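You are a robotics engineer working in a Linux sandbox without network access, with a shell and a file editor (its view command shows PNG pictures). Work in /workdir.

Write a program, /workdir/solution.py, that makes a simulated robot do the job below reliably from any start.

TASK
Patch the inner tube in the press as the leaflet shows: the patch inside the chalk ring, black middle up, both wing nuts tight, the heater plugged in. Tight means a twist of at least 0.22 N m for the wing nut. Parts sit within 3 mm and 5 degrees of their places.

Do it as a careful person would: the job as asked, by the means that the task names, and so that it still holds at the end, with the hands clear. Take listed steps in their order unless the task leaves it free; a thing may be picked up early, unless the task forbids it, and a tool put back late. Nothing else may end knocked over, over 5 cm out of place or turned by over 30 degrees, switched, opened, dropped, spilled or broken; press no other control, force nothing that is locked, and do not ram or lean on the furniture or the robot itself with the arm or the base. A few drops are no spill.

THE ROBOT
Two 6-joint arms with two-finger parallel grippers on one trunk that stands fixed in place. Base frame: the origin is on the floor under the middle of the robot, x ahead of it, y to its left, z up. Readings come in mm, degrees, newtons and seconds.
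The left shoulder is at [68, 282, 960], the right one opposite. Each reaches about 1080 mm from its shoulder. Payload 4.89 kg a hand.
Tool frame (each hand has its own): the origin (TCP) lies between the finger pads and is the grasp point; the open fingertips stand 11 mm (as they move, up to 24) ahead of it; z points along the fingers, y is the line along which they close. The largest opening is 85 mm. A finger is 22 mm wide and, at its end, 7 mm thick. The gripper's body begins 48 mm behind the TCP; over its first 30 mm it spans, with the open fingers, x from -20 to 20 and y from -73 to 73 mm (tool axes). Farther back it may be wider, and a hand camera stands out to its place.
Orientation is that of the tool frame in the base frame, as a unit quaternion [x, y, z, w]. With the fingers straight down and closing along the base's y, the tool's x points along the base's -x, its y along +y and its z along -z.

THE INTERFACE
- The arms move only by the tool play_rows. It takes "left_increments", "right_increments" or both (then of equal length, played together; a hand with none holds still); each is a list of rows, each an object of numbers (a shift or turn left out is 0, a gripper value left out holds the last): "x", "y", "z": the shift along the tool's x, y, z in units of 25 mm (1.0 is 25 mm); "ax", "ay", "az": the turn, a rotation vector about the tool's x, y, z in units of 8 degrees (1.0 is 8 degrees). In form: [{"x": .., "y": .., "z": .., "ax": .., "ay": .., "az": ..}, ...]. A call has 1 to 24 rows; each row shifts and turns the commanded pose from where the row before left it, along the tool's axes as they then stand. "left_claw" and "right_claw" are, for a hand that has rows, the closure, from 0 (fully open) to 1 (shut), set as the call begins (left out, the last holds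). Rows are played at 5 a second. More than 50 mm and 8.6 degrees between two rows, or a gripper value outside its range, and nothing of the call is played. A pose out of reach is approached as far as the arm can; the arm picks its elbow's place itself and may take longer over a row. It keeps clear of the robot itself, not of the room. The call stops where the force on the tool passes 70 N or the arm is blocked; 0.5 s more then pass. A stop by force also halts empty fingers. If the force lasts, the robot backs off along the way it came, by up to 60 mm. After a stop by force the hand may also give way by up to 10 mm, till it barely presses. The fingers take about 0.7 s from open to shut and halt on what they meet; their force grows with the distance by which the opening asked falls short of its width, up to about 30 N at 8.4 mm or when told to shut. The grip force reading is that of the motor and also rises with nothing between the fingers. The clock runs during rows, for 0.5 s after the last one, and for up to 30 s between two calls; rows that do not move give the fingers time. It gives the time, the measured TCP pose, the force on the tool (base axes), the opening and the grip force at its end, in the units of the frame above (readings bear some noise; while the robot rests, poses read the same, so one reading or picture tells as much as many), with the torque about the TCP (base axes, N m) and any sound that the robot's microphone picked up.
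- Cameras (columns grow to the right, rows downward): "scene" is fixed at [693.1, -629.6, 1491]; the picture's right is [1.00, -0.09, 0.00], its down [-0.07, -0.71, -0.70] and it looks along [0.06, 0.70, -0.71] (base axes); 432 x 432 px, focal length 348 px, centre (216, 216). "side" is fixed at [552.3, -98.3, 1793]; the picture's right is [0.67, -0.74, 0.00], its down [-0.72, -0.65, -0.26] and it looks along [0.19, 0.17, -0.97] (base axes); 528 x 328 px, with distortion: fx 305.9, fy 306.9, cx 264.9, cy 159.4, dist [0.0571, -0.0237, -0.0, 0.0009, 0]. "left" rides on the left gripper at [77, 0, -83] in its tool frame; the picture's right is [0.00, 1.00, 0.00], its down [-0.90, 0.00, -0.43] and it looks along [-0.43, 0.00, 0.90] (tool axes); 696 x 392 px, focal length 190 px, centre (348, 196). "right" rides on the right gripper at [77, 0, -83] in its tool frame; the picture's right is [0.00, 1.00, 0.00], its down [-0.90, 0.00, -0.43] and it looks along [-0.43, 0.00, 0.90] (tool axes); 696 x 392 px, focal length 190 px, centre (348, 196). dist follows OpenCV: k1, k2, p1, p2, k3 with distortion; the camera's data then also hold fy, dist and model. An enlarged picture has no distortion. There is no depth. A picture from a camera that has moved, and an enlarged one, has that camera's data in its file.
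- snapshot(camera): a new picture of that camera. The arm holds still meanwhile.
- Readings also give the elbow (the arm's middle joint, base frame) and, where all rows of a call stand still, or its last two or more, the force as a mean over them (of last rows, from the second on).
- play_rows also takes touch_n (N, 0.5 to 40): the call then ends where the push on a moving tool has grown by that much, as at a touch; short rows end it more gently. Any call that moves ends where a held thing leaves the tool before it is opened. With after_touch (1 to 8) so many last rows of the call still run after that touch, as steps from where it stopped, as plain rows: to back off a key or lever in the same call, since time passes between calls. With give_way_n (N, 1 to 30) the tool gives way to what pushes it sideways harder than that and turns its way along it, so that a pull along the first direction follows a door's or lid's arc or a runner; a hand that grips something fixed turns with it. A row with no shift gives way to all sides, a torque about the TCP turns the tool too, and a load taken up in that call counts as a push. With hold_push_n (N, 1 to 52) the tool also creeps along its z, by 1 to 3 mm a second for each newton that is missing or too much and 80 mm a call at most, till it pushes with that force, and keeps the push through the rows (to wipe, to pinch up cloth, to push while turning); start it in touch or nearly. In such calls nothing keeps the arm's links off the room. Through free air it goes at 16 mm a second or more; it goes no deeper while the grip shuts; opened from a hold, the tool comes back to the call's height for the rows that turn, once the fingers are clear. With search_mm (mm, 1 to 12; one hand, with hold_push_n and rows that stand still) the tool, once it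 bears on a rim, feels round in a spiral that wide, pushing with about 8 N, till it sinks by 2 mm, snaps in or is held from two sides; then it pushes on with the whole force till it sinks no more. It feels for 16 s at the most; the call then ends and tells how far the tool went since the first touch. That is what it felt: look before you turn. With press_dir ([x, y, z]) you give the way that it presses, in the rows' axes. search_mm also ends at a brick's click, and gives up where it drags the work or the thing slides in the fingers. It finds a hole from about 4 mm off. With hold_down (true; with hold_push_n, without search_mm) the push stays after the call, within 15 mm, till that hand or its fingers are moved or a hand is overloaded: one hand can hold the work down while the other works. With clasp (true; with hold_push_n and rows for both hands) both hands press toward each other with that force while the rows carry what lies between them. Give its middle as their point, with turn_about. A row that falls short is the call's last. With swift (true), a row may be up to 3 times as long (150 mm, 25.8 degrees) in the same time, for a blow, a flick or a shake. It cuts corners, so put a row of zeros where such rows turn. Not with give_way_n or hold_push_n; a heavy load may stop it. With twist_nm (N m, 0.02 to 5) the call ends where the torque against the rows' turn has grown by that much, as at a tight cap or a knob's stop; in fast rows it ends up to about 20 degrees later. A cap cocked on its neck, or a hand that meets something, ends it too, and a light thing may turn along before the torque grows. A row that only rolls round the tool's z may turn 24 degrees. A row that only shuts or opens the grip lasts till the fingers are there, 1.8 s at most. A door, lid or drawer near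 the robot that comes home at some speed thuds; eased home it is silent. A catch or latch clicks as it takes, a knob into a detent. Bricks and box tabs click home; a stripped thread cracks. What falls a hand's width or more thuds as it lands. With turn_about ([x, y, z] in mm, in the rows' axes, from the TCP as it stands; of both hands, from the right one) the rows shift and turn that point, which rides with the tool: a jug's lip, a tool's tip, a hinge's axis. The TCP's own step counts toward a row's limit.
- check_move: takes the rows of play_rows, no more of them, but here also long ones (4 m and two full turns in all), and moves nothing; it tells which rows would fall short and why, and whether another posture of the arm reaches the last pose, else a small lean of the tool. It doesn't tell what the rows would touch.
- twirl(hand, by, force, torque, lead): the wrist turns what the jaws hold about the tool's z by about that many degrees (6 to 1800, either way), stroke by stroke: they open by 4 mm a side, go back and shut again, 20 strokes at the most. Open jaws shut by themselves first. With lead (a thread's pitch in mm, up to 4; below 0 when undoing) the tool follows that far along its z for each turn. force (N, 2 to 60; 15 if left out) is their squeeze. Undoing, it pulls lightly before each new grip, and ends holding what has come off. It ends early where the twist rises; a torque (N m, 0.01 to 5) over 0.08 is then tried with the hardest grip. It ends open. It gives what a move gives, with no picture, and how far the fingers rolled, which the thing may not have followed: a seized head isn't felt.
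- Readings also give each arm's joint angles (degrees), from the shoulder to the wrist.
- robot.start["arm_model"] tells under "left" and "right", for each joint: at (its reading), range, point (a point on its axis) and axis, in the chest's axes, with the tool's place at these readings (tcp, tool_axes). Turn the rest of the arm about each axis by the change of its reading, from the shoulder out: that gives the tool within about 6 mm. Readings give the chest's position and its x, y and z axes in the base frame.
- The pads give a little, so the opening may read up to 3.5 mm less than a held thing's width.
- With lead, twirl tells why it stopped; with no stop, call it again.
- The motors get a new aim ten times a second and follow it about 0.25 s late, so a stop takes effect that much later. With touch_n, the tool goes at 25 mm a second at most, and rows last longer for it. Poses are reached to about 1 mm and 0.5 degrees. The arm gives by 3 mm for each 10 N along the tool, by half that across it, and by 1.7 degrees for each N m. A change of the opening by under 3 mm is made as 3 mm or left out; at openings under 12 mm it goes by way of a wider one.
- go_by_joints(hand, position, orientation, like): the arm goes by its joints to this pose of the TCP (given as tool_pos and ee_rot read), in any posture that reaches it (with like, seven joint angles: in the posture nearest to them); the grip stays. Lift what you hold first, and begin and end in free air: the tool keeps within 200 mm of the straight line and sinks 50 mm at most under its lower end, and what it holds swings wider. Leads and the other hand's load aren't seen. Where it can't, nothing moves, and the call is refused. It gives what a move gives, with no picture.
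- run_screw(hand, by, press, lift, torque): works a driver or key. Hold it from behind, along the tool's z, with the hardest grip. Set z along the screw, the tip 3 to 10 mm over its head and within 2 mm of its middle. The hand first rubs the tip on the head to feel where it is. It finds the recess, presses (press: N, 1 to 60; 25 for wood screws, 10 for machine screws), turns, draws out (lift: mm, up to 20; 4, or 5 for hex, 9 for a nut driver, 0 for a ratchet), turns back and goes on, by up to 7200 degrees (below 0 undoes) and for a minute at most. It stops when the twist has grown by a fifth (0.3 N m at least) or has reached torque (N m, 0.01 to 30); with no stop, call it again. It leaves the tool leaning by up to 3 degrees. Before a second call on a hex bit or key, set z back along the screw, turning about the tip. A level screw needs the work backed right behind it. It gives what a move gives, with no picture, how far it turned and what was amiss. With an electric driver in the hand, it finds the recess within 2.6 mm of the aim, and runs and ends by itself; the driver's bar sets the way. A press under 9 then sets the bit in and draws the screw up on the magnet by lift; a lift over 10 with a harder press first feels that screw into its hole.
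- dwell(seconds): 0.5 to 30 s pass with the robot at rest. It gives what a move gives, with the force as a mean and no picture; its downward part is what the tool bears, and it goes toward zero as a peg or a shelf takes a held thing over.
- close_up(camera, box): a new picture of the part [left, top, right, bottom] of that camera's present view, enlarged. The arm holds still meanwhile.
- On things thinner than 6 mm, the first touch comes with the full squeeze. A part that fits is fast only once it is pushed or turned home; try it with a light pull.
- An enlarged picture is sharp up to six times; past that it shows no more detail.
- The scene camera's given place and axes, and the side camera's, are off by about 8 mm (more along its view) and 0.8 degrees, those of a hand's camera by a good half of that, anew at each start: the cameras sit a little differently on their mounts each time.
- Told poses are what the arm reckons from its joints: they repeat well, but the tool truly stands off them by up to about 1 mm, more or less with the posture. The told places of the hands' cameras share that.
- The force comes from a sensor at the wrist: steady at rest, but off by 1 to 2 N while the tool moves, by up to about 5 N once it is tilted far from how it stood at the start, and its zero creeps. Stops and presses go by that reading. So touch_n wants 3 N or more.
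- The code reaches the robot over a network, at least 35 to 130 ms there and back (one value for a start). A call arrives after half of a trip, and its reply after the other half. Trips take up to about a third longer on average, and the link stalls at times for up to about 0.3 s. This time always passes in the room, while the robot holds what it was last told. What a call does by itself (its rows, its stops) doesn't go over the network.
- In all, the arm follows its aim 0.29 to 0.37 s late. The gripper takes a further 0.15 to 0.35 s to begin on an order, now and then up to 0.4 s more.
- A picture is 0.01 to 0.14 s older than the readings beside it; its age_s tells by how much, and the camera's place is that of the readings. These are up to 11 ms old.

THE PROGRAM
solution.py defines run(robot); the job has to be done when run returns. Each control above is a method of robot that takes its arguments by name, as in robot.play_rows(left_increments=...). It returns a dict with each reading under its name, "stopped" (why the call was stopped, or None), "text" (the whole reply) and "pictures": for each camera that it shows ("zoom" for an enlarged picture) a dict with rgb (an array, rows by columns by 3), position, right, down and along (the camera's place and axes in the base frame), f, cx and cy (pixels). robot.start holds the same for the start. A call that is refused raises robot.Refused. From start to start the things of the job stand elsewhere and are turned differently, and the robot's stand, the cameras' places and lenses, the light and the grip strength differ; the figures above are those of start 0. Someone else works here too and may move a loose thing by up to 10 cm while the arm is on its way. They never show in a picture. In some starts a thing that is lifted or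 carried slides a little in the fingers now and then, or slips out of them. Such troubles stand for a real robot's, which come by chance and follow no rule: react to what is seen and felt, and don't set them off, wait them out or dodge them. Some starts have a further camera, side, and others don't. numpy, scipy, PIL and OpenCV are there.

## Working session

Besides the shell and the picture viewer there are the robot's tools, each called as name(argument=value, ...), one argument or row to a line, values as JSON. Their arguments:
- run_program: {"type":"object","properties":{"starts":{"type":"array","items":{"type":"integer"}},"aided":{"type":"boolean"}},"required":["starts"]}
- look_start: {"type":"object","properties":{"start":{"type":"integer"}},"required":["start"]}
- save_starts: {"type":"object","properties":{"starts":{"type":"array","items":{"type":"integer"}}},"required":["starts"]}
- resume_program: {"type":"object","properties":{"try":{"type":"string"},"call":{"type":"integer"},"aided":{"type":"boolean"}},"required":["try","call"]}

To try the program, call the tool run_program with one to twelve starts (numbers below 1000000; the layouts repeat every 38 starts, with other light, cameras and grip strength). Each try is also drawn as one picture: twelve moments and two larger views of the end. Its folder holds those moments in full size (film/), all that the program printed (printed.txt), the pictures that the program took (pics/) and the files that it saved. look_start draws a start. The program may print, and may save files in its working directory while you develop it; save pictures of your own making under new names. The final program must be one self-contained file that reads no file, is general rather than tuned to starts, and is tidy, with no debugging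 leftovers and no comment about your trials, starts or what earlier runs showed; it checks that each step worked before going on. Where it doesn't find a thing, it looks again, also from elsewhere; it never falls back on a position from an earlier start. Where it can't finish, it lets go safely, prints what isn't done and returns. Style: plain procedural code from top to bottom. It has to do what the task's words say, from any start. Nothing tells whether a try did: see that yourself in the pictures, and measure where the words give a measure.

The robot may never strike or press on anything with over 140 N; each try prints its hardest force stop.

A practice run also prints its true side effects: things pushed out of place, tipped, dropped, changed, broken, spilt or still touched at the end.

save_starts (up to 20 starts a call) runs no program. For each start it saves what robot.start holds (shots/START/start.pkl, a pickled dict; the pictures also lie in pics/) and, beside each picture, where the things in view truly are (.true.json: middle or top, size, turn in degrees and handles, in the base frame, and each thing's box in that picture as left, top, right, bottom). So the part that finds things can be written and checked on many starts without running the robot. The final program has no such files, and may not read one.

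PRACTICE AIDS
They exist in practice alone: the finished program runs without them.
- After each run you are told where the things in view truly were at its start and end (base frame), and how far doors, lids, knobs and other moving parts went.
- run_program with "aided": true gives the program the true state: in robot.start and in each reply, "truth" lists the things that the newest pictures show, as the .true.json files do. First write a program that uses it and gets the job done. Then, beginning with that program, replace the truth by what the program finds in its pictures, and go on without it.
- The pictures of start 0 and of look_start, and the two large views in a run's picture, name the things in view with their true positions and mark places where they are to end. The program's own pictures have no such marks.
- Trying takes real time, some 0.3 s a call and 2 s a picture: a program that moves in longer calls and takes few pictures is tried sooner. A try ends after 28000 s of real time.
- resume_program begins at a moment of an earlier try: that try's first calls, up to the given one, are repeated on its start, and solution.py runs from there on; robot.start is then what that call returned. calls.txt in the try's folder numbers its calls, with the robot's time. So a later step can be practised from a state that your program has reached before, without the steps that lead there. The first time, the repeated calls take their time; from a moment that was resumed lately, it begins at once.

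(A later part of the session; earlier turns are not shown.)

```bash
cd /workdir && cat p5_job.py
```

```text
# ---------------------------------------------------------------- the stack

NUDGES = [np.zeros(3)] + list(ring_points(1.3, 4)) + list(ring_points(2.4, 6, 30, 390))
# height over its seat below which a part is on the studs, and below which it counts as seated
LOWERING = {"patch": (0.0, 2.5), "plate": (0.0, 10.0), "block": (38.0, 2.5), "bar": (20.5, 2.5), "nut": (2.8, 1.2)}


def sink(hand, place, axes, entry):
    """Lower the tool to place; below the height entry, yield sideways to what rubs. Returns the height left."""
    play(hand, [row()] * 2)
    free = reading(hand, "wrist_force")
    move(hand, place - UP * 4, axes, step=2.5, touch_n=4.0)
    for _ in range(8):
        gap = tool(hand)[0][2] - place[2]
        if not 1.0 < gap < entry:
            break
        shift(hand, vec(*np.clip((reading(hand, "wrist_force") - free)[:2] / 8, -0.7, 0.7), -1.2), rest=2)
        note("yield", gap, reading(hand, "wrist_force") - free)
        if reading(hand, "wrist_force")[2] - free[2] > 7:
            break
        shift(hand, UP * -(gap + 1), step=2.0, touch_n=4.0)
    return tool(hand)[0][2] - place[2]


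def lower(hand, kind, held, seat, clear):
    """Lower the held part from clear above its seat, feeling round if it catches; else put it back on the table."""
    entry, tolerance = LOWERING[kind]
    for nudge in NUDGES:
        if kind != "plate":
            held = held_pose(hand, kind, held)
        place, axes = tool_for(held, seat + nudge, press_frame(hand))
        level = axes
        if spare_reach(hand, place + UP * clear, axes) < 1:
            place, axes = tool_for(held, seat + nudge, leaning_out(hand, place + UP * clear, yaw_and_lean(axes)[0]) @ held[1])
        if not holds(hand, kind) or axes[:, 2] @ level[:, 2] < np.cos(np.radians(5)) or axes[2, 2] > -0.85:
            break
        settle(hand, place + UP * clear, axes)
        note_truth(kind, seat + nudge + UP * clear)
        gap = sink(hand, place, axes, entry)
        corner = place[2] + axes[2, 2] * finger_reach(width(hand)) - 11 * abs(axes[2, 0])
        note("lowered", kind, tool(hand)[0] - place, seat[2] - corner, reading(hand, "wrist_force"))
        if holds(hand, kind) and gap < tolerance + max(seat[2] - corner, 0):
            return True
        shift(hand, UP * (clear - gap), rest=1)
    if not empty(hand, kind):
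        put_back(hand, held)
    return False


def lying_on_press(hand, kind, seat):
    """Let go, and see where the part lies at its seat's level on the press: (place, yaw), or None."""
    size, straight = np.abs(OUTLINES[kind][:, :2]).max(), state["press"][hand][1]
    at, axes = grasp_pose(kind, seat, straight, pitch_needed(hand, kind))
    grip(hand, GRIPS[kind][0] + 14)
    shift(hand, UP * 35, rest=2)
    if np.linalg.norm((tool(hand)[0] - at)[:2]) > 20:
        travel(hand, *drawn_in(hand, at + UP * 60, axes), opening=85.0, rest=2)
    view = look(hand, seat + ring_points(size + 45, 8))
    starts = [(seat, straight)] + [found[1:] for found in candidates(kind, view, seat, size + 45, 1.0, 1)]
    fits = [fit(kind, view, place, turn(UP * yaw), ON_TABLE) for place, yaw in starts]
    quality, place, frame = fits[0] if fits[0][0] > fits[1][0] - 0.1 else fits[1]
    note("placed", kind, [f[0] for f in fits], place - seat)
    note_stack()
    return (place, wrap(bearing(frame[:, 0]), 180)) if quality > 0.45 else None


def stack(kind):
    """Put the patch, the plate, the block or the bar on its seat in the press, and set it right if it lies off."""
    on_studs = kind in ("block", "bar")
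    clear = LOWERING[kind][0] + 6.5 if on_studs else 16.0
    opening, near, lying = GRIPS[kind][0] + 14, [], None
    for attempt in range(10):
        if lying is None:
            hand, held = fetch(kind, "right", UP * (SEATS[kind] + clear), near)
        else:
            held = take(hand, kind, *lying, 0, pitch_needed(hand, kind), opening, on_table=False)
            shift(hand, UP * clear, rest=1)
        seat = on_press(hand, z=SEATS[kind])
        if held is not None:
            lower(hand, kind, held, seat, clear)
        near, lying = [below(hand)], lying_on_press(hand, kind, seat)
        if lying is not None and np.linalg.norm(lying[0] - seat) < (2.5 if on_studs else min(1.5 + 0.25 * attempt, 2.2)):
            return
    raise Trouble(f"the {kind} does not sit in its place")


# ---------------------------------------------------------------- the wing nuts

THREAD_PITCH = 1.25
NUT_START = STUD_TOP - 3.6
LOOSE_TURN = 2100.0  # degrees that bring a nut from the start of its thread to just above the bar
BEARING = 0.09
TIGHT = 0.3
AROUND_WINGS = 50.0


def roll(hand, degrees, opening, sink=0.0, rest=0, **options):
    """Set the fingers, then roll the wrist clockwise as seen from above."""
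    count = int(max(1, np.ceil(abs(degrees) / 23)))
    rows = [row()] + [row((0, 0, sink / count), (0, 0, degrees / count))] * count + [row()] * rest
    return play(hand, rows, opening, **options)["stopped"]


def nut_pose(nut, yaw):
    hand = nut["hand"]
    hub = on_press(hand, nut["end"] * STUD_SPAN, 0.0, nut["height"] + 6.5)
    ahead = finger_reach(GRIPS["nut"][0]) + GRIPS["nut"][2] - 6.5
    axes = leaning_out(hand, hub + UP * ahead, yaw)
    return hub - axes[:, 2] * ahead, axes


def stroke_start(nut):
    """The tool's pose with the pads beside the wings and half a turn of the wrist in hand."""
    plane = arm_plane(nut["hand"], *nut_pose(nut, 0.0))[0]
    return nut_pose(nut, plane + np.clip(90 + wrap(nut["wings"] - plane - 90, 180), 10, 170))


def wind_back(nut):
    hand = nut["hand"]
    place, axes = stroke_start(nut)
    if np.linalg.norm(tool(hand)[0] - place) > 10:
        park(other(hand))
        travel(hand, *drawn_in(hand, place + UP * 25, axes), opening=AROUND_WINGS)
        move(hand, place, axes, step=4.0, touch_n=5.0)
    else:
        roll(hand, wrist_roll(hand, *tool(hand)) - wrist_roll(hand, place, axes), AROUND_WINGS)
    if np.linalg.norm(tool(hand)[0] - place) > 0.7:
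        settle(hand, place, axes)


def count_turn(nut, degrees):
    nut["wings"] = yaw_and_lean(tool(nut["hand"])[1])[0]
    nut["turned"] += degrees
    nut["height"] = max(NUT_START - THREAD_PITCH * nut["turned"] / 360, BAR_TOP + 0.5)
    if not holds(nut["hand"], "nut"):
        raise Trouble("a wing nut came off its stud")


def stroke(nut, degrees=180.0):
    """Turn the nut by its hub, half a turn at the most; True if the twist rose on the way."""
    hand = nut["hand"]
    wind_back(nut)
    before = wrist_roll(hand, *tool(hand))
    stopped = roll(hand, degrees, 0.0, THREAD_PITCH * degrees / 360, twist_nm=0.15)
    note("stroke", nut["end"], nut["turned"], width(hand), reading(hand, "wrist_force"), reading(hand, "wrist_torque"), bool(stopped))
    count_turn(nut, before - wrist_roll(hand, *tool(hand)))
    return bool(stopped)


def leave(nut):
    hand = nut["hand"]
    grip(hand, AROUND_WINGS)
    move(hand, *drawn_in(hand, tool(hand)[0] + UP * 30, tool(hand)[1]))


def start_nut(end):
    """Put a wing nut on the near (-1) or far (1) stud and turn it till its thread holds against a light pull."""
    stud, near = vec(end * STUD_SPAN, 0.0, NUT_START), []
    wanted = max(HANDS, key=lambda h: min(spare_reach(h, on_press(h, *stud) + UP * 27, FINGERS_DOWN), -3))
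    for _ in range(5):
        hand, held = fetch("nut", wanted, stud + UP * 8, near)
        seat = on_press(hand, *stud)
        if held is not None and lower(hand, "nut", held, seat, 8.0):
            lying = seat, state["press"][hand][1]
            break
        near, lying = [below(hand)], lying_on_press(hand, "nut", seat)
        if lying is not None and np.linalg.norm(lying[0] - seat) < 3:
            break
    else:
        raise Trouble("a wing nut does not go onto its stud")
    nut = dict(hand=hand, end=end, height=NUT_START, wings=lying[1], turned=0.0)
    state["nuts"].append(nut)
    for _ in range(8):
        stroke(nut)
        before = tool(hand)[0][2]
        shift(hand, UP * 3, step=1.0, rest=2)
        rise = tool(hand)[0][2] - before
        note("pull", rise, reading(hand, "wrist_force"))
        shift(hand, UP * -3, step=1.0, rest=1)
        if rise < 1.7:
            return nut
        nut.update(height=NUT_START, turned=0.0)
    raise Trouble("a wing nut does not take its thread")


def run_down(nut):
    """Turn the nut down till it is just above the bar, or bears on it."""
    stops = 0
    while nut["turned"] < LOOSE_TURN - 10 and stops < 3:
        stops = stops + 1 if stroke(nut, min(LOOSE_TURN - nut["turned"], 180.0)) else 0


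def tighten(nut, degrees):
    """Turn the nut in small steps by so many degrees, and on while it bears; True if the wrist measures it tight."""
    hand = nut["hand"]
    wind_back(nut)
    play(hand, [row()] * 3)
    slack, twist, turned = reading(hand, "wrist_torque")[2], 0.0, 0.0
    grip(hand, 0.0)
    while twist < TIGHT and turned < 160 and (turned < degrees or twist > BEARING):
        step = 5.0 if twist < BEARING else 3.0 if twist < 0.2 else 1.5
        play(hand, [row(rotvec=(0, 0, step))] + [row()] * 2)
        if reading(hand, "wrist_torque")[2] - slack > TIGHT:
            note_trace("!%d" % round((reading(hand, "wrist_torque")[2] - slack) * 100))
            play(hand, [row()] * 4)
        twist, turned = reading(hand, "wrist_torque")[2] - slack, turned + step
        note_trace(round(twist * 100))
    note("tighten", nut["end"], nut["turned"], turned, slack, width(hand), reading(hand, "wrist_force"), state.pop("trace"))
    count_turn(nut, turned)
    nut["wings"] += WING_PLAY / 2 * (twist > 0.2)
    return twist >= TIGHT


def fasten():
    """Bring both nuts down, then tighten them by turns, so that the stack stays level."""
    for end in (1, -1):
        nut = start_nut(end)
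        run_down(nut)
        leave(nut)
        note_stack()
    mate, tight = state["nuts"][0], 0
    for _ in range(40):
        tight = tight + 1 if tighten(nut, max(mate["turned"] + 20 - nut["turned"], 15)) else 0
        leave(nut)
        if tight == 3:
            note_stack()
            return
        nut, mate = mate, nut
    raise Trouble("the wing nuts do not get tight")


# ---------------------------------------------------------------- the plug

PIN_TIP = vec(26.0, 0.0, 9.0)
PIN_DEPTH = 12.0
PIN_DOWN = np.array([[0.0, 0.0, -1.0], [0.0, -1.0, 0.0], [-1.0, 0.0, 0.0]]).T


def pin_tip(hand, held):
    place, axes = tool(hand)
    return place + axes @ (held[0] + held[1] @ PIN_TIP)


def watch_from_side(hand, point):
    """Put the hand's camera level with a point over the press, looking across the studs' line."""
    axes = attitude(0.0, (0.0, -35.0 * SIDE[hand]))
    eye = point + vec(-10.0, 190.0 * SIDE[hand], 20.0)
    travel(hand, *drawn_in(hand, eye - axes @ state["camera"][hand]["place"], axes), opening=0.0, rest=2)


def plug_from_side(hand, place, frame):
    """The plug's pose as the other hand's camera shows it beside the finger; it may have tipped a long way."""
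    (at, axes), offset = tool(hand), on_press(hand) - on_press(other(hand))
    middle = place + frame[:, 2] * 9 - offset
    view = look(other(hand), middle + box_corners((-25, 25), (0,), (-35, 25)))
    if holds(hand, "plug"):
        view = hiding(view, [at - offset + box_corners((-13, 13), (-9, 9), (-40, 26.5)) @ axes.T])
    quarter = turn((90.0 * SIDE[hand] * np.sign(frame[1, 1]), 0.0, 0.0))
    found = []
    for pitch in (0, -15, 15, -30, 30):
        side = frame @ turn((0, pitch, 0)) @ quarter
        found.append(fit("plug", view, middle - side[:, 2] * 9, side, vec(6, 6, 0.3, 0.3, 0.3, 12)))
    quality, origin, side = max(found, key=lambda f: f[0])
    fitted = side @ quarter.T
    note("side", [f[0] for f in found], origin + side[:, 2] * 9 - middle, Rot.from_matrix(frame.T @ fitted).as_rotvec(degrees=True))
    return quality, origin + side[:, 2] * 9 + offset - fitted[:, 2] * 9, fitted


def aim_pin(hand, held, point):
    """Hold the pin upright 4 mm over a point; returns the plug's pose in the tool frame."""
    for _ in range(3):
        at, axes = tool(hand)
        quality, place, frame = plug_from_side(hand, at + axes @ held[0], axes @ held[1])
        if quality > 0.42:
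            slid = axes.T @ (place - at) - held[0]
            held = held[0] + slid * [1, 0, 1], axes.T @ frame
        at, axes = tool_for(held, point + UP * 4 - PIN_DOWN @ PIN_TIP, PIN_DOWN)
        swing = Rot.from_matrix(axes.T @ tool(hand)[1]).magnitude()
        settle(hand, at + UP * 6 * (swing > 0.06), axes)
        if swing < 0.06:
            break
    note_truth("plug", point + UP * 4)
    return held


def push_home(hand, held, rim, free):
    """Push the pin down, yielding sideways, till it snaps home or goes no further; True if it is in the hole."""
    for _ in range(50):
        force, depth = reading(hand, "wrist_force") - free, rim - pin_tip(hand, held)[2]
        state["snapped"] = "snap" in state["readings"]["text"]
        note("push", depth, force)
        if state["snapped"] or force[2] > (9 if depth < 2.0 else 50) or depth > PIN_DEPTH + 4:
            break
        shift(hand, vec(*np.clip(force[:2] / 8, -0.7, 0.7), -1.2), rest=2)
    shift(hand, UP * max(force[2], 0.0) / 2.5, step=3.0, rest=2)
    note("relaxed", rim - pin_tip(hand, held)[2], reading(hand, "wrist_force") - free)
    return depth > 2.0


def insert(hand, held):
    """Find the socket's top and then its hole by touch, and push the plug in; True if it went in."""
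    socket, rim = on_press(hand, z=SOCKET_TOP), None
    for aside in [(0, 7.5), (0, 0), (-2.5, 0), (2.5, 0), (0, -2), (0, 2), (-5, 0), (5, 0)]:
        held = aim_pin(hand, held, socket + vec(*aside, 0))
        if not holds(hand, "plug"):
            return False
        play(hand, [row()] * 3)
        free = reading(hand, "wrist_force")
        shift(hand, UP * -9, step=1.0, rest=2, touch_n=3.0)
        note("touched", aside, pin_tip(hand, held) - socket)
        if rim is None:
            rim = float(np.clip(pin_tip(hand, held)[2], socket[2] - 2, socket[2] + 2))
        elif push_home(hand, held, rim, free):
            return True
        shift(hand, UP * 6, rest=1)
    return False


def seat_plug(hand, held):
    """Let go of the plug in its socket and see that it is home; if it stands proud, grip it anew and push again."""
    home = on_press(hand, z=SOCKET_TOP - PIN_DEPTH) - PIN_DOWN @ PIN_TIP
    for _ in range(4):
        grip(hand, 45.0)
        shift(hand, tool(hand)[1][:, 2] * -70, rest=2)
        quality, place, _ = plug_from_side(hand, home + UP * 3 * (not state["snapped"]), PIN_DOWN)
        note_stack()
        if quality < 0.35:
            return state["snapped"]
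        if place[2] < home[2] + (3.0 if state["snapped"] else 1.5):
            return True
        move(hand, *tool_for(held, vec(*home[:2], place[2]), PIN_DOWN), step=8.0, rest=3)
        free = reading(hand, "wrist_force")
        grip(hand, 0.0)
        push_home(hand, held, on_press(hand, z=SOCKET_TOP)[2], free)
    return False


def plug_in():
    for _ in range(5):
        hand, held = fetch("plug", "right", UP * (SOCKET_TOP + 12) - PIN_DOWN @ PIN_TIP, [], PIN_DOWN)
        if held is not None:
            watch_from_side(other(hand), on_press(hand, z=SOCKET_TOP + 25))
            if insert(hand, held) and seat_plug(hand, held):
                return
        if holds(hand, "plug"):
            put_back(hand, held)
        survey()
    raise Trouble("the plug does not go home")


# ---------------------------------------------------------------- the job

def let_go():
    """Set down whatever a hand still holds, and take both hands away."""
    for hand in HANDS:
        if reading(hand, "gripper_force") > 2 and width(hand) > 3:
            shift(hand, UP * (table_height(hand) - tool(hand)[0][2]), step=8.0, touch_n=4.0)
            grip(hand, width(hand) + 16)
        park(hand)


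def run(robot):
    begin(robot)
    steps = ("patch", "plate", "block", "bar", "wing nuts", "plug")
    try:
        find_press()
        for step in steps:
            note("STEP", step)
            if step in SEATS:
                stack(step)
            elif step == "plug":
                plug_in()
            else:
                fasten()
            state["done"].append(step)
    except Exception as trouble:
        note_crash()
        print(f"Stopped because {trouble}. Not done:", ", ".join(steps[len(state["done"]):]))
    let_go()
```

```bash
cd /workdir && cat dev.py x_drop.py lg.sh rv.py mkexp.sh; ls runs/049_start11 runs/049_start15
```

```text
import pickle, traceback, os
np.set_printoptions(precision=2,suppress=True,linewidth=200)
NAMES={'patch':'rubber patch','plate':'mould plate','block':'heater block','bar':'clamp bar','nut':'wing nut','plug':'heater plug'}
HALF={'patch':1.5,'plate':4,'block':22,'bar':5,'nut':10,'plug':25}
def fmt(v):
    if isinstance(v,(float,np.floating)): return '%.2f'%v
    if isinstance(v,np.ndarray): return '['+' '.join(('%.2f' if abs(x)<3 else '%.1f')%x for x in v.ravel())+']'
    if isinstance(v,(list,tuple)): return '('+' '.join(fmt(x) for x in v)+')'
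    return str(v)
def note(*a):
    with open('log.txt','a') as f: f.write('%.0f #%d '%(state['readings']['clock'],state.get('calls',0))+' '.join(fmt(x) for x in a)+'\n')
def note_truth(kind,ref):
    if 'truth' not in state['readings']: return
    for cam in (state.get('last_hand','right'),'scene'):
        T=[t for t in call('snapshot',camera=cam)['truth'] if NAMES[kind] in t['name']]
        if T: break
    if not T: return note('  truth',kind,'unseen')
    t=min(T,key=lambda t:np.linalg.norm(np.array(t['centre'])-ref))
    note('  truth',kind,np.array(t['centre'])-UP*HALF[kind]-ref,'yaw',t.get('yaw'),'tilt',t.get('tilt'))
def note_trace(v): state.setdefault("trace",[]).append(v)
_call=call
def call(name,**k):
    state['calls']=state.get('calls',0)+1
    r=_call(name,**k)
    if name=='close_up': state['last_hand']=k['camera']
    if 'sound' in r['text'].lower() or 'heard' in r['text'].lower() or 'microphone' in r['text'].lower():
        note('  SOUND',[l for l in r['text'].split('\n') if any(w in l.lower() for w in('sound','heard','microphone'))][0][:150])
    return r
_look=look
def look(hand,points,most=6.0):
    v=_look(hand,points,most); v['n']=state['calls']
    with open('views.pkl','ab') as f: pickle.dump(dict({k:x for k,x in v.items() if k not in('rgb','hidden')},grey=state['grey'][hand],hand=hand,tool=tool(hand),truth=state['readings'].get('truth')),f)
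    return v
_fit=fit
def fit(kind,view,place,axes,freedom,*a,**k):
    r=_fit(kind,view,place,axes,freedom,*a,**k)
    with open('fits.pkl','ab') as f: pickle.dump(dict(kind=kind,n=view.get('n'),start=(place,axes),freedom=freedom,result=r),f)
    return r
def save_state(tag):
    with open('state_%s.pkl'%tag,'wb') as f: pickle.dump({k:v for k,v in state.items() if k not in('robot','readings','survey')},f)
_run=run
def run(robot):
    try: _run(robot)
    except Exception:
        note(traceback.format_exc()); print('CRASH',traceback.format_exc()[-300:])
    save_state('end')
def note_stack(tag=''):
    if 'truth' not in state['readings']: return
    T=call('snapshot',camera='scene')['truth']; r=np.round((state['ring']-(690,35,780))/50)*50+(690,35,780)
    note('  stack',tag,' '.join('%s%s t%s'%(k,tuple(int(c) for c in np.array(t['centre'])-r),t.get('tilt')) for k in ('patch','plate','block','bar','nut','plug') for t in T if NAMES[k] in t['name'] and np.linalg.norm((np.array(t['centre'])-r)[:2])<70).replace(', ',','))
def note_state():
    save_state(str(state['calls']))
def restore(robot,text):
    import base64
    state.update(pickle.loads(base64.b64decode(text))); state.update(robot=robot,readings=dict(robot.start),emptied={},survey=[]); state.setdefault('missed',[])

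def note_crash():
    note(traceback.format_exc()[-900:])
def note_where(kind):
    if 'truth' not in state['readings']: return
    r=np.round((state['ring']-(690,35,780))/50)*50+(690,35,780)
    T=call('snapshot',camera='scene')['truth']+call('snapshot',camera=state.get('last_hand','right'))['truth']
    note('  where',kind,sorted({(tuple(int(round(c)) for c in np.array(t['centre'])-r),t.get('tilt')) for t in T if NAMES[kind] in t['name']}))

import random
random.seed(os.urandom(8))
DROP=dict(patch=0.8,plate=0.7,block=0.5,bar=0.5,nut=0.6,plug=0.8)
dropped=set()
_fetch=fetch
def fetch(kind,*a,**k):
    state['kind']=kind
    return _fetch(kind,*a,**k)
_carry=carry
def carry(hand,place,axes):
    kind=state['kind']; key=(kind,len(state['nuts']))
    if key in dropped: return _carry(hand,place,axes)
    dropped.add(key)
    if random.random()>DROP[kind]: return _carry(hand,place,axes)
    global travel
    _travel=travel
    def fake(hand,place,axes,**o):
        here,now=tool(hand); height=state["ring"][2]+125.0
        stops=[drawn_in(hand,vec(p[0],p[1],height),a) for p,a in ((here,now),(place,axes)) if p[2]<height-1]
        rows=rows_through(hand,stops+[(place,axes)],25.0)
        k=random.randint(3,len(rows))
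        for f in range(0,k,24): play(hand,rows[f:min(f+24,k)])
        w=width(hand); play(hand,[row()]*5,w+14)
        note('DROP',kind,tool(hand)[0]-state['ring']); grip(hand,GRIPS[kind][1]); note_where(kind)
        return 'left the tool'
    travel=fake
    try: return _carry(hand,place,axes)
    finally: travel=_travel

_find=find
def find(kind,wanted,near):
    state['finds']=state.get('finds',0)
    r=_find(kind,wanted,near); note('FOUND',kind,r[1],r[2]-state['ring']); return r
#!/bin/bash
# lg.sh run_start [from-pattern] [exclude]
f=$(ls -d runs/${1%_*}_start${1#*_})/log.txt
sed -n "/${2:-.}/,\$p" $f | grep -v " stroke \| likely \| stopped touch${3:+\|$3}" | cut -c1-${W:-150}
"""offline access to a run's views and fits"""
import glob,pickle,json,sys,os
import numpy as np,cv2
from PIL import Image
from montage import montage
exec(open('p1_core.py').read()+open('p2_press.py').read()+open('p3_parts.py').read()+open('p4_fetch.py').read()+open('p5_job.py').read())
np.set_printoptions(precision=2,suppress=True,linewidth=200)
def note(*a): pass
def many(f):
    out=[]
    if not os.path.exists(f): return out
    with open(f,'rb') as h:
        while True:
            try: out.append(pickle.load(h))
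            except EOFError: return out
class Run:
    def __init__(s,tag):
        s.d=glob.glob('runs/'+tag.replace('_','_start') if '_start' not in tag else 'runs/'+tag)[0]
        s.meta=many(s.d+'/views.pkl'); s.fits=many(s.d+'/fits.pkl'); s.files=sorted(glob.glob(s.d+'/pics/*zoom.png'),key=lambda f:int(os.path.basename(f).split('_')[0]))
        s.idx={m['n']:k for k,m in enumerate(s.meta)}
    def raw(s,n): return np.array(Image.open(s.files[s.idx[n]]).convert('RGB'))
    def view(s,n):
        m=s.meta[s.idx[n]]; return dict(m,rgb=(s.raw(n)/m["grey"]).astype(np.float32),hidden=np.zeros(s.raw(n).shape[:2],np.float32))
    def overlay(s,n,kind=None,pose=None,size=300):
        v=s.view(n); im=s.raw(n)
        if pose is None:
            F=[f for f in s.fits if f['n']==n]
            if not F: return cv2.resize(im,(size*696//392,size))[:,size*152//392:][:,:size].copy()
            f=max(F,key=lambda f:f['result'][0]); kind=f['kind']; pose=f['result'][1:]
        p,A=pose; px=project(v,p+silhouette(OUTLINES[kind],(v['place']-p)@A)[0]@A.T)
        mid=(px.max(0)+px.min(0))/2; h=max((px.max(0)-px.min(0)).max()/2*1.25,60); sc=size/2/h
        im=cv2.warpAffine(im,np.array([[sc,0,size/2-(mid[0]-.5)*sc],[0,sc,size/2-(mid[1]-.5)*sc]]),(size,size))
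        for a in (px-mid)*sc+size/2: cv2.circle(im,tuple(int(c*16) for c in a),14,(0,255,0),-1,shift=4)
        return im
if __name__=='__main__':
    ims=[];lab=[];raw=False
    for a in sys.argv[1:]:
        if a=='raw': raw=True
        elif '_' in a: R=Run(a); t=a
        else: ims.append(R.raw(int(a)) if raw else R.overlay(int(a))); lab.append(t+' '+a)
    montage(ims,'m1.png',min(len(ims),2 if raw else 4),0.8 if raw else 1.0,lab)
#!/bin/bash
# mkexp.sh runs/dir/state.pkl expfile   (expfile defines experiment())
cd /workdir
{ cat $2; echo "STATE=b'$(base64 -w0 $1)'"; cat <<'X'
def run(robot):
    restore(robot,STATE)
    try: experiment()
    except Exception:
        note(traceback.format_exc()); print('CRASH',traceback.format_exc()[-300:])
    save_state('end')
X
} > _exp.py; ./build.sh dev _exp.py
runs/049_start11:
calls.txt
film.png
fits.pkl
log.txt
printed.txt
solution.py
state_end.pkl
views.pkl

runs/049_start15:
calls.txt
film.png
fits.pkl
log.txt
printed.txt
solution.py
state_end.pkl
views.pkl
```

```bash
cd /workdir && head -40 runs/049_start11/printed.txt | cut -c1-260; echo ------; head -40 runs/049_start15/printed.txt | cut -c1-260
```

```text
Stopped because the patch was not found. Not done: patch, plate, block, bar, wing nuts, plug
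------
Stopped because the patch was not found. Not done: patch, plate, block, bar, wing nuts, plug
```

```bash
cd /workdir && W=200 ./lg.sh 049_11 STEP | head -30; echo -----; W=200 ./lg.sh 049_15 STEP | head -30
```

```text
60 #32 STEP patch
66 #35 inspect right ((0.89 patch [635.7 -28.0 760.3] -5.58) (0.45 patch [643.9 -27.9 740.3] -2.20))
66 #35 FOUND patch patch [-154.1 137.5 -19.5]
66 #35 grasp patch ((0.36 30 0 54.00 0) (0.40 15 0 54.00 0) (0.41 45 0 54.00 0))
70 #37 hover patch 1.00 [635.6 -28.1 760.3] [-0.10 -0.11 0.00] 4.29
76 #42 reached [-0.38 -0.90 -0.19] [-0.00 0.00 0.00] [0.90 0.90 0.50]
78 #43 gripped patch 39.60 [11.9] [-0.38 -0.90 -0.09] [0.40 0.60 0.40]
85 #46 DROP patch [-1.38 -0.75 104.3]
86 #49   where patch (((-1 -1 1) 0))
100 #55 inspect right ((0.10 patch [710.9 83.0 740.3] 2.79) (0.09 patch [702.6 87.3 760.3] -0.60))
102 #57 inspect right ((0.06 patch [695.3 125.5 760.3] 0.00) (0.06 patch [701.3 125.5 740.3] 0.00))
104 #59 inspect right ((0.09 patch [742.3 111.2 740.3] -0.07) (0.08 patch [711.9 127.3 740.3] -0.11))
106 #61 inspect right ((0.09 patch [742.5 113.3 740.3] 0.06) (0.09 patch [735.6 110.8 760.3] -0.01))
123 #69 inspect right ((0.06 patch [693.8 124.0 760.3] 0.00) (0.06 patch [713.3 94.0 740.3] 0.00))
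125 #71 inspect right ((0.06 patch [739.3 110.5 740.3] 0.00) (0.05 patch [706.3 97.0 760.3] 0.00))
127 #73 inspect right ((0.10 patch [714.5 130.6 740.3] 0.38) (0.09 patch [742.9 112.2 740.3] -0.02))
134 #77 inspect right ((0.08 patch [689.6 115.1 740.3] 0.49) (0.07 patch [709.3 127.3 740.3] 1.27))
145 #81 inspect right ((0.01 patch [710.9 -309.3 740.3] 0.00) (0.01 patch [739.4 -325.8 740.3] 0.00))
158 #86 inspect left ((0.07 patch [744.9 101.8 759.8] -2.82) (0.05 patch [736.3 93.8 759.8] -0.65))
169 #91 inspect right ((0.04 patch [952.0 -298.0 760.3] 0.00) (0.04 patch [931.0 -286.0 740.3] 0.00))
185 #99 inspect right ((0.07 patch [695.3 127.0 760.3] 0.00) (0.06 patch [741.8 110.5 740.3] 0.00))
187 #101 inspect right ((0.08 patch [733.6 113.6 760.3] -0.08) (0.06 patch [738.8 112.0 740.3] 0.00))
189 #103 inspect right ((0.07 patch [695.3 130.0 760.3] 0.00) (0.06 patch [741.8 112.0 740.3] 0.00))
207 #111 inspect right ((0.10 patch [741.0 110.9 740.3] -0.11) (0.09 patch [736.5 112.1 760.3] 0.36))
209 #113 inspect right ((0.07 patch [693.8 125.5 760.3] 0.00) (0.07 patch [701.3 125.5 740.3] 0.00))
211 #115 inspect right ((0.09 patch [694.6 130.7 760.3] 0.38) (0.06 patch [740.3 112.0 740.3] 0.00))
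228 #123 inspect right ((0.09 patch [698.2 128.1 760.3] -0.17) (0.07 patch [701.3 125.5 740.3] 0.00))
229 #125 inspect right ((0.10 patch [741.9 111.9 740.3] -0.15) (0.09 patch [736.6 112.1 760.3] -0.31))
231 #127 inspect right ((0.05 patch [728.3 101.5 760.3] 0.00) (0.05 patch [696.8 125.5 760.3] 0.00))
231 #127 Traceback (most recent call last):
-----
57 #32 STEP patch
64 #35 inspect right ((0.89 patch [676.4 23.4 759.9] 6.56) (0.35 patch [683.5 23.7 739.9] 4.62))
64 #35 FOUND patch patch [-113.4 138.2 -20.1]
64 #35 grasp patch ((0.37 15 0 54.00 0) (0.39 30 0 54.00 0) (0.42 0 0 54.00 0))
67 #37 hover patch 1.00 [676.5 23.3 759.9] [0.06 -0.02 -0.00] 2.55
71 #40 reached [0.40 0.06 -0.78] [-0.00 0.00 0.00] [0.40 -0.10 -0.50]
73 #41 gripped patch 40.00 [9.6] [0.30 0.06 -0.78] [0.60 0.00 -0.90]
80 #44 DROP patch [0.38 0.32 60.4]
82 #47   where patch (((0 0 1) 0))
94 #53 inspect right ((0.02 patch [693.8 164.8 759.9] 0.00) (0.02 patch [669.8 164.8 759.9] 0.00))
96 #55 inspect right ((0.01 patch [608.3 -150.8 759.9] 0.00) (0.01 patch [635.3 -95.3 739.9] 0.00))
98 #57 inspect right ((0.10 patch [691.8 203.1 739.9] -2.04) (0.09 patch [681.1 196.4 759.9] -8.44))
100 #59 inspect right ((0.01 patch [696.8 161.2 759.9] 0.00) (0.01 patch [678.8 161.2 759.9] 0.00))
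116 #67 inspect right ((0.09 patch [702.8 236.1 759.9] 0.28) (0.08 patch [688.8 190.9 739.9] 0.09))
120 #69 inspect right ((0.01 patch [886.3 -248.3 739.9] 0.00) (0.01 patch [911.8 -252.8 759.9] 0.00))
123 #71 inspect right ((0.13 patch [702.7 251.1 759.9] 0.78) (0.08 patch [717.6 289.0 759.9] 0.07))
131 #75 inspect right ((0.10 patch [693.2 200.4 759.9] -5.08) (0.08 patch [711.8 205.7 739.9] 0.16))
141 #79 inspect right ((0.05 patch [919.1 -247.4 739.9] 0.00) (0.05 patch [905.6 -251.9 759.9] 0.00))
153 #84 inspect left ((0.02 patch [746.4 238.0 760.0] 0.00) (0.01 patch [743.4 223.0 760.0] 0.00))
164 #89 inspect right ((0.03 patch [917.0 -247.3 739.9] 0.00) (0.02 patch [909.5 -259.3 759.9] 0.00))
180 #97 inspect right ((0.08 patch [720.9 201.6 739.9] 0.00) (0.08 patch [712.5 201.9 759.9] -0.00))
182 #99 inspect right ((0.07 patch [704.3 254.2 759.9] 0.00) (0.06 patch [719.3 206.2 739.9] 0.00))
189 #102 inspect left ((0.11 patch [712.2 246.6 740.0] 0.02) (0.10 patch [703.1 244.5 760.0] -0.03))
208 #111 inspect right ((0.12 patch [703.4 248.5 759.9] 0.10) (0.08 patch [714.8 254.2 739.9] 0.00))
210 #113 inspect right ((0.08 patch [702.7 234.5 759.9] 0.12) (0.08 patch [710.4 237.3 739.9] 0.23))
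214 #115 inspect right ((0.01 patch [917.8 -245.3 739.9] 0.00) (0.01 patch [886.3 -246.8 739.9] 0.00))
228 #123 inspect right ((0.02 patch [886.3 -248.3 739.9] 0.00) (0.02 patch [917.8 -251.3 739.9] 0.00))
232 #125 inspect right ((0.10 patch [702.7 248.0 759.9] -0.14) (0.08 patch [713.1 236.9 739.9] -0.15))
233 #127 inspect right ((0.11 patch [703.4 252.5 759.9] -0.70) (0.08 patch [702.6 234.9 759.9] 0.11))
233 #127 Traceback (most recent call last):
```

```bash
cd /workdir && sed -n 40,54p runs/049_start11/calls.txt | cut -c1-300; echo; sed -n 38,52p runs/049_start15/calls.txt | cut -c1-300; grep -h "gripped patch\|held patch" runs/03[5-7]*/log.txt | awk '{print $3,$5,$6}' | sort | uniq -c | sort -k2,2 -k3,3n | head -70
```

```text
40 72.9 s play_rows
41 73.9 s play_rows
42 76.3 s play_rows
43 78.0 s play_rows
44 79.8 s play_rows
45 82.8 s play_rows
46 85.0 s play_rows
47 86.5 s play_rows
48 86.6 s snapshot
49 86.8 s snapshot
50 90.4 s play_rows
51 94.0 s play_rows
52 95.6 s play_rows
53 97.1 s play_rows
54 99.8 s play_rows

38 68.1 s play_rows
39 69.0 s play_rows
40 71.4 s play_rows
41 73.4 s play_rows
42 74.8 s play_rows
43 78.3 s play_rows
44 80.4 s play_rows
45 81.8 s play_rows
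46 81.8 s snapshot
47 81.9 s snapshot
48 85.7 s play_rows
49 89.2 s play_rows
50 90.6 s play_rows
51 91.9 s play_rows
52 94.4 s play_rows
      1 gripped 34.80 [2.70]
      1 gripped 36.80 [0.00]
      1 gripped 36.80 [0.10]
      1 gripped 37.50 [0.80]
      1 gripped 37.50 [1.70]
      1 gripped 37.70 [1.20]
      1 gripped 38.70 [5.6]
      1 gripped 38.90 [6.1]
      1 gripped 39.10 [6.7]
      1 gripped 39.20 [3.7]
      1 gripped 39.20 [5.0]
      1 gripped 39.20 [5.1]
      1 gripped 39.30 [11.3]
      1 gripped 39.30 [5.4]
      1 gripped 39.30 [5.7]
      1 gripped 39.30 [7.9]
      1 gripped 39.40 [6.5]
      1 gripped 39.50 [8.7]
      1 gripped 39.50 [9.5]
      1 gripped 39.60 [12.5]
      1 gripped 39.60 [5.3]
      1 gripped 39.60 [5.4]
      1 gripped 39.60 [7.2]
      1 gripped 39.60 [7.6]
      1 gripped 39.60 [8.6]
      1 gripped 39.60 [8.7]
      1 gripped 39.60 [9.6]
      1 gripped 39.60 [9.7]
      1 gripped 39.70 [5.8]
      1 gripped 39.70 [6.3]
      1 gripped 39.90 [6.8]
      1 gripped 39.90 [9.8]
      1 gripped 40.00 [5.3]
      1 gripped 40.00 [6.8]
      1 gripped 40.00 [6.9]
      1 gripped 40.00 [7.1]
      1 gripped 40.00 [7.3]
      1 gripped 40.00 [7.6]
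      1 gripped 40.00 [9.1]
      2 gripped 40.00 [6.7]
      1 gripped 40.10 [6.5]
      1 gripped 40.10 [7.7]
      1 gripped 54.50 [0.00]
      3 gripped 54.50 [0.10]
      1 held 1.00 38.70
      1 held 1.00 38.80
      1 held 1.00 38.90
      1 held 1.00 39.40
      2 held 1.00 39.10
      2 held 1.00 39.20
      2 held 1.00 39.50
      2 held 1.00 39.70
      2 held 1.00 39.90
      2 held 1.00 40.10
      4 held 1.00 39.30
      6 held 1.00 39.60
      8 held 1.00 40.00
```

```bash
cd /workdir && grep "gripped patch 3[4-7]\|gripped patch 54" runs/03[5-7]*/log.txt runs/049*/log.txt | cut -c1-170; for f in $(grep -l "gripped patch 37" runs/03[5-7]*/log.txt | head -2); do echo $f; sed -n '/STEP patch/,/STEP plate/p' $f | cut -c1-150; done
```

```text
runs/035_start18/log.txt:76 #43 gripped patch 36.80 [0.10] [0.14 -0.18 -0.43] [0.00 0.10 0.00]
runs/035_start4/log.txt:74 #43 gripped patch 37.70 [1.20] [0.42 0.34 2.17] [0.30 -0.40 4.2]
runs/035_start4/log.txt:109 #63 gripped patch 34.80 [2.70] [0.93 -0.13 2.47] [0.10 -1.30 4.3]
runs/036_start23/log.txt:74 #43 gripped patch 37.50 [0.80] [-0.03 -0.19 2.19] [0.00 -0.30 2.60]
runs/036_start23/log.txt:106 #63 gripped patch 37.50 [1.70] [0.23 0.16 1.99] [-0.30 -0.30 2.50]
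runs/037_start24/log.txt:77 #43 gripped patch 36.80 [0.00] [-0.17 0.32 0.28] [-0.70 -0.30 0.10]
runs/037_start26/log.txt:101 #61 gripped patch 54.50 [0.10] [0.36 -0.30 3.7] [-0.30 -0.10 0.60]
runs/037_start26/log.txt:116 #71 gripped patch 54.50 [0.10] [0.64 -0.46 3.9] [-0.20 0.40 1.00]
runs/037_start26/log.txt:133 #84 gripped patch 54.50 [0.10] [0.28 0.56 12.0] [-0.20 0.10 0.50]
runs/037_start26/log.txt:152 #97 gripped patch 54.50 [0.00] [-0.65 0.09 3.8] [0.10 0.20 0.80]
runs/049_start22/log.txt:74 #43 gripped patch 37.60 [1.90] [0.63 0.81 1.75] [-0.60 0.00 3.2]
runs/035_start4/log.txt
57 #32 STEP patch
57 #32 likely patch 0.52 [539.9 225.0 760.2]
57 #32 likely patch 0.07 [787.4 -108.0 740.2]
57 #32 likely patch 0.06 [755.9 -105.0 740.2]
57 #32 likely patch 0.04 [554.9 195.0 760.2]
57 #32 likely patch 0.17 [662.9 415.5 760.2]
57 #32 likely patch 0.10 [689.9 405.0 760.2]
57 #32 likely patch 0.08 [692.9 379.5 740.2]
57 #32 likely patch 0.08 [653.9 385.5 760.2]
64 #35 inspect right ((0.89 patch [540.2 225.8 760.2] -5.92) (0.36 patch [547.3 225.7 740.2] 5.19))
64 #35 grasp patch ((0.37 45 0 54.00 0) (0.39 60 0 54.00 0) (0.42 30 0 54.00 0))
67 #37 hover patch 1.00 [540.1 225.5 760.2] [-0.15 -0.33 -0.00] 3.56
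73 #42 reached [0.02 0.14 0.37] [-0.00 0.00 0.00] [0.40 0.10 1.00]
74 #43 gripped patch 37.70 [1.20] [0.42 0.34 2.17] [0.30 -0.40 4.2]
80 #45 likely patch 0.07 [787.4 -108.0 740.2]
80 #45 likely patch 0.06 [755.9 -105.0 740.2]
80 #45 likely patch 0.04 [554.9 195.0 760.2]
80 #45 likely patch 0.17 [662.9 415.5 760.2]
80 #45 likely patch 0.10 [689.9 405.0 760.2]
80 #45 likely patch 0.08 [692.9 379.5 740.2]
80 #45 likely patch 0.08 [653.9 385.5 760.2]
87 #49 inspect right ((0.04 patch [789.0 -110.2 740.2] 0.00) (0.04 patch [777.0 -98.2 760.2] 0.00))
93 #51 inspect right ((0.01 patch [753.4 -107.5 740.2] 0.00) (0.01 patch [786.4 -106.0 740.2] 0.00))
95 #53 inspect right ((0.02 patch [754.9 -106.0 740.2] 0.00) (0.02 patch [786.4 -109.0 740.2] 0.00))
98 #55 inspect right ((0.88 patch [540.3 226.3 760.2] 8.03) (0.47 patch [546.3 229.1 740.2] 5.71))
98 #55 grasp patch ((0.38 30 0 54.00 0) (0.39 45 0 54.00 0) (0.43 15 0 54.00 0))
101 #57 hover patch 1.00 [540.0 226.6 760.2] [-0.32 0.30 0.00] 3.07
107 #62 reached [0.63 -0.03 0.57] [-0.00 0.00 0.00] [0.00 -0.20 1.40]
109 #63 gripped patch 34.80 [2.70] [0.93 -0.13 2.47] [0.10 -1.30 4.3]
111 #65 likely patch 0.04 [554.9 195.0 760.2]
111 #65 likely patch 0.17 [662.9 415.5 760.2]
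111 #65 likely patch 0.10 [689.9 405.0 760.2]
111 #65 likely patch 0.08 [692.9 379.5 740.2]
111 #65 likely patch 0.08 [653.9 385.5 760.2]
114 #67 inspect right ((0.89 patch [539.7 228.3 760.2] -3.76) (0.34 patch [546.2 228.3 740.2] 7.74))
114 #67 grasp patch ((0.40 60 0 54.00 0) (0.42 30 0 54.00 0) (0.45 75 0 54.00 0))
118 #69 hover patch 1.00 [539.7 228.2 760.2] [-0.09 -0.06 0.00] 1.74
124 #74 reached [0.05 0.70 0.27] [-0.00 0.00 0.00] [-0.40 0.20 1.00]
126 #75 gripped patch 40.10 [6.5] [-0.05 0.70 0.17] [-0.10 0.20 1.20]
132 #78 held patch 1.00 40.10 [-0.04 -0.21 0.17] [0.86 -0.05 -0.06]
136 #83   truth patch [-1.01 0.20 -0.73] yaw -169.00 tilt 1
139 #85 stopped touch [690.2 36.0 802.9] [-0.20 -0.70 2.10]
139 #85 lowered patch [-0.41 0.66 0.38] 0.05 [-0.20 -0.70 2.10]
142 #88 placed patch (1.00 1.00) [-0.13 0.60 0.00]
142 #89   stack  patch(0,0,1) t0
142 #89 STEP plate
runs/036_start23/log.txt
57 #32 STEP patch
57 #32 likely patch 0.77 [660.3 132.2 759.6]
57 #32 likely patch 0.10 [634.8 112.7 759.6]
57 #32 likely patch 0.10 [688.8 126.2 739.6]
57 #32 likely patch 0.10 [631.8 154.7 739.6]
57 #32 likely patch 0.09 [688.8 154.7 760.1]
57 #32 likely patch 0.09 [706.8 261.2 760.1]
57 #32 likely patch 0.09 [730.8 297.2 740.1]
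64 #35 inspect right ((0.90 patch [663.5 134.0 759.6] -4.95) (0.40 patch [670.5 134.6 739.6] 5.40))
64 #35 grasp patch ((0.38 45 0 54.00 0) (0.38 30 0 54.00 0) (0.43 60 0 54.00 0))
67 #37 hover patch 1.00 [663.4 133.9 759.6] [-0.10 -0.15 0.00] 5.93
73 #42 reached [-0.03 -0.09 0.59] [-0.00 0.00 0.00] [0.20 -0.20 0.20]
74 #43 gripped patch 37.50 [0.80] [-0.03 -0.19 2.19] [0.00 -0.30 2.60]
83 #48 placed patch (0.00 0.00) [0.00 0.00 0.00]
83 #49   stack  
83 #49 likely patch 0.10 [636.3 129.2 739.6]
83 #49 likely patch 0.10 [688.8 126.2 739.6]
83 #49 likely patch 0.10 [631.8 154.7 739.6]
83 #49 likely patch 0.09 [688.8 154.7 760.1]
83 #49 likely patch 0.09 [706.8 261.2 760.1]
83 #49 likely patch 0.09 [730.8 297.2 740.1]
90 #53 inspect right ((0.42 patch [662.3 132.4 759.6] 1.38) (0.26 patch [660.1 145.4 739.6] 16.31))
96 #55 inspect right ((0.90 patch [663.2 134.4 759.6] -0.01) (0.42 patch [672.3 135.0 739.6] 14.85))
96 #55 grasp patch ((0.37 30 0 54.00 0) (0.40 45 0 54.00 0) (0.42 15 0 54.00 0))
99 #57 hover patch 1.00 [663.3 133.8 759.6] [0.05 -0.61 0.00] 0.69
105 #62 reached [0.03 -0.04 0.49] [-0.00 0.00 0.00] [-0.20 0.00 -0.50]
106 #63 gripped patch 37.50 [1.70] [0.23 0.16 1.99] [-0.30 -0.30 2.50]
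114 #68 placed patch (0.00 0.00) [0.00 0.00 0.00]
114 #69   stack  
114 #69 likely patch 0.10 [636.3 129.2 739.6]
114 #69 likely patch 0.10 [688.8 126.2 739.6]
114 #69 likely patch 0.10 [631.8 154.7 739.6]
114 #69 likely patch 0.09 [688.8 154.7 760.1]
114 #69 likely patch 0.09 [706.8 261.2 760.1]
114 #69 likely patch 0.09 [730.8 297.2 740.1]
122 #73 inspect right ((0.39 patch [662.3 131.5 759.6] 0.66) (0.25 patch [660.0 144.5 739.6] 14.73))
128 #75 inspect right ((0.88 patch [663.4 133.4 759.6] 3.10) (0.53 patch [672.5 134.8 739.6] 13.74))
128 #75 grasp patch ((0.36 30 0 54.00 0) (0.41 45 0 54.00 0) (0.41 15 0 54.00 0))
131 #77 hover patch 1.00 [663.2 132.9 759.6] [-0.18 -0.51 0.00] -1.35
137 #82 reached [-0.62 0.17 0.19] [-0.00 0.00 0.00] [-0.20 0.00 0.20]
138 #83 gripped patch 38.90 [6.1] [-0.62 0.07 0.19] [-0.40 -0.10 0.40]
144 #86 held patch 1.00 38.90 [-0.32 -0.12 -0.14] [0.58 -0.55 -0.04]
148 #91   truth patch [-0.05 0.99 0.89] yaw -128.00 tilt 1
151 #93 stopped touch [790.3 -16.4 802.0] [-0.40 -0.30 0.40]
151 #93 lowered patch [0.19 -0.67 -0.24] -0.15 [-0.40 -0.30 0.40]
154 #96 placed patch (1.00 1.00) [0.53 -0.04 0.00]
154 #97   stack  patch(1,0,1) t0
154 #97 STEP plate
```

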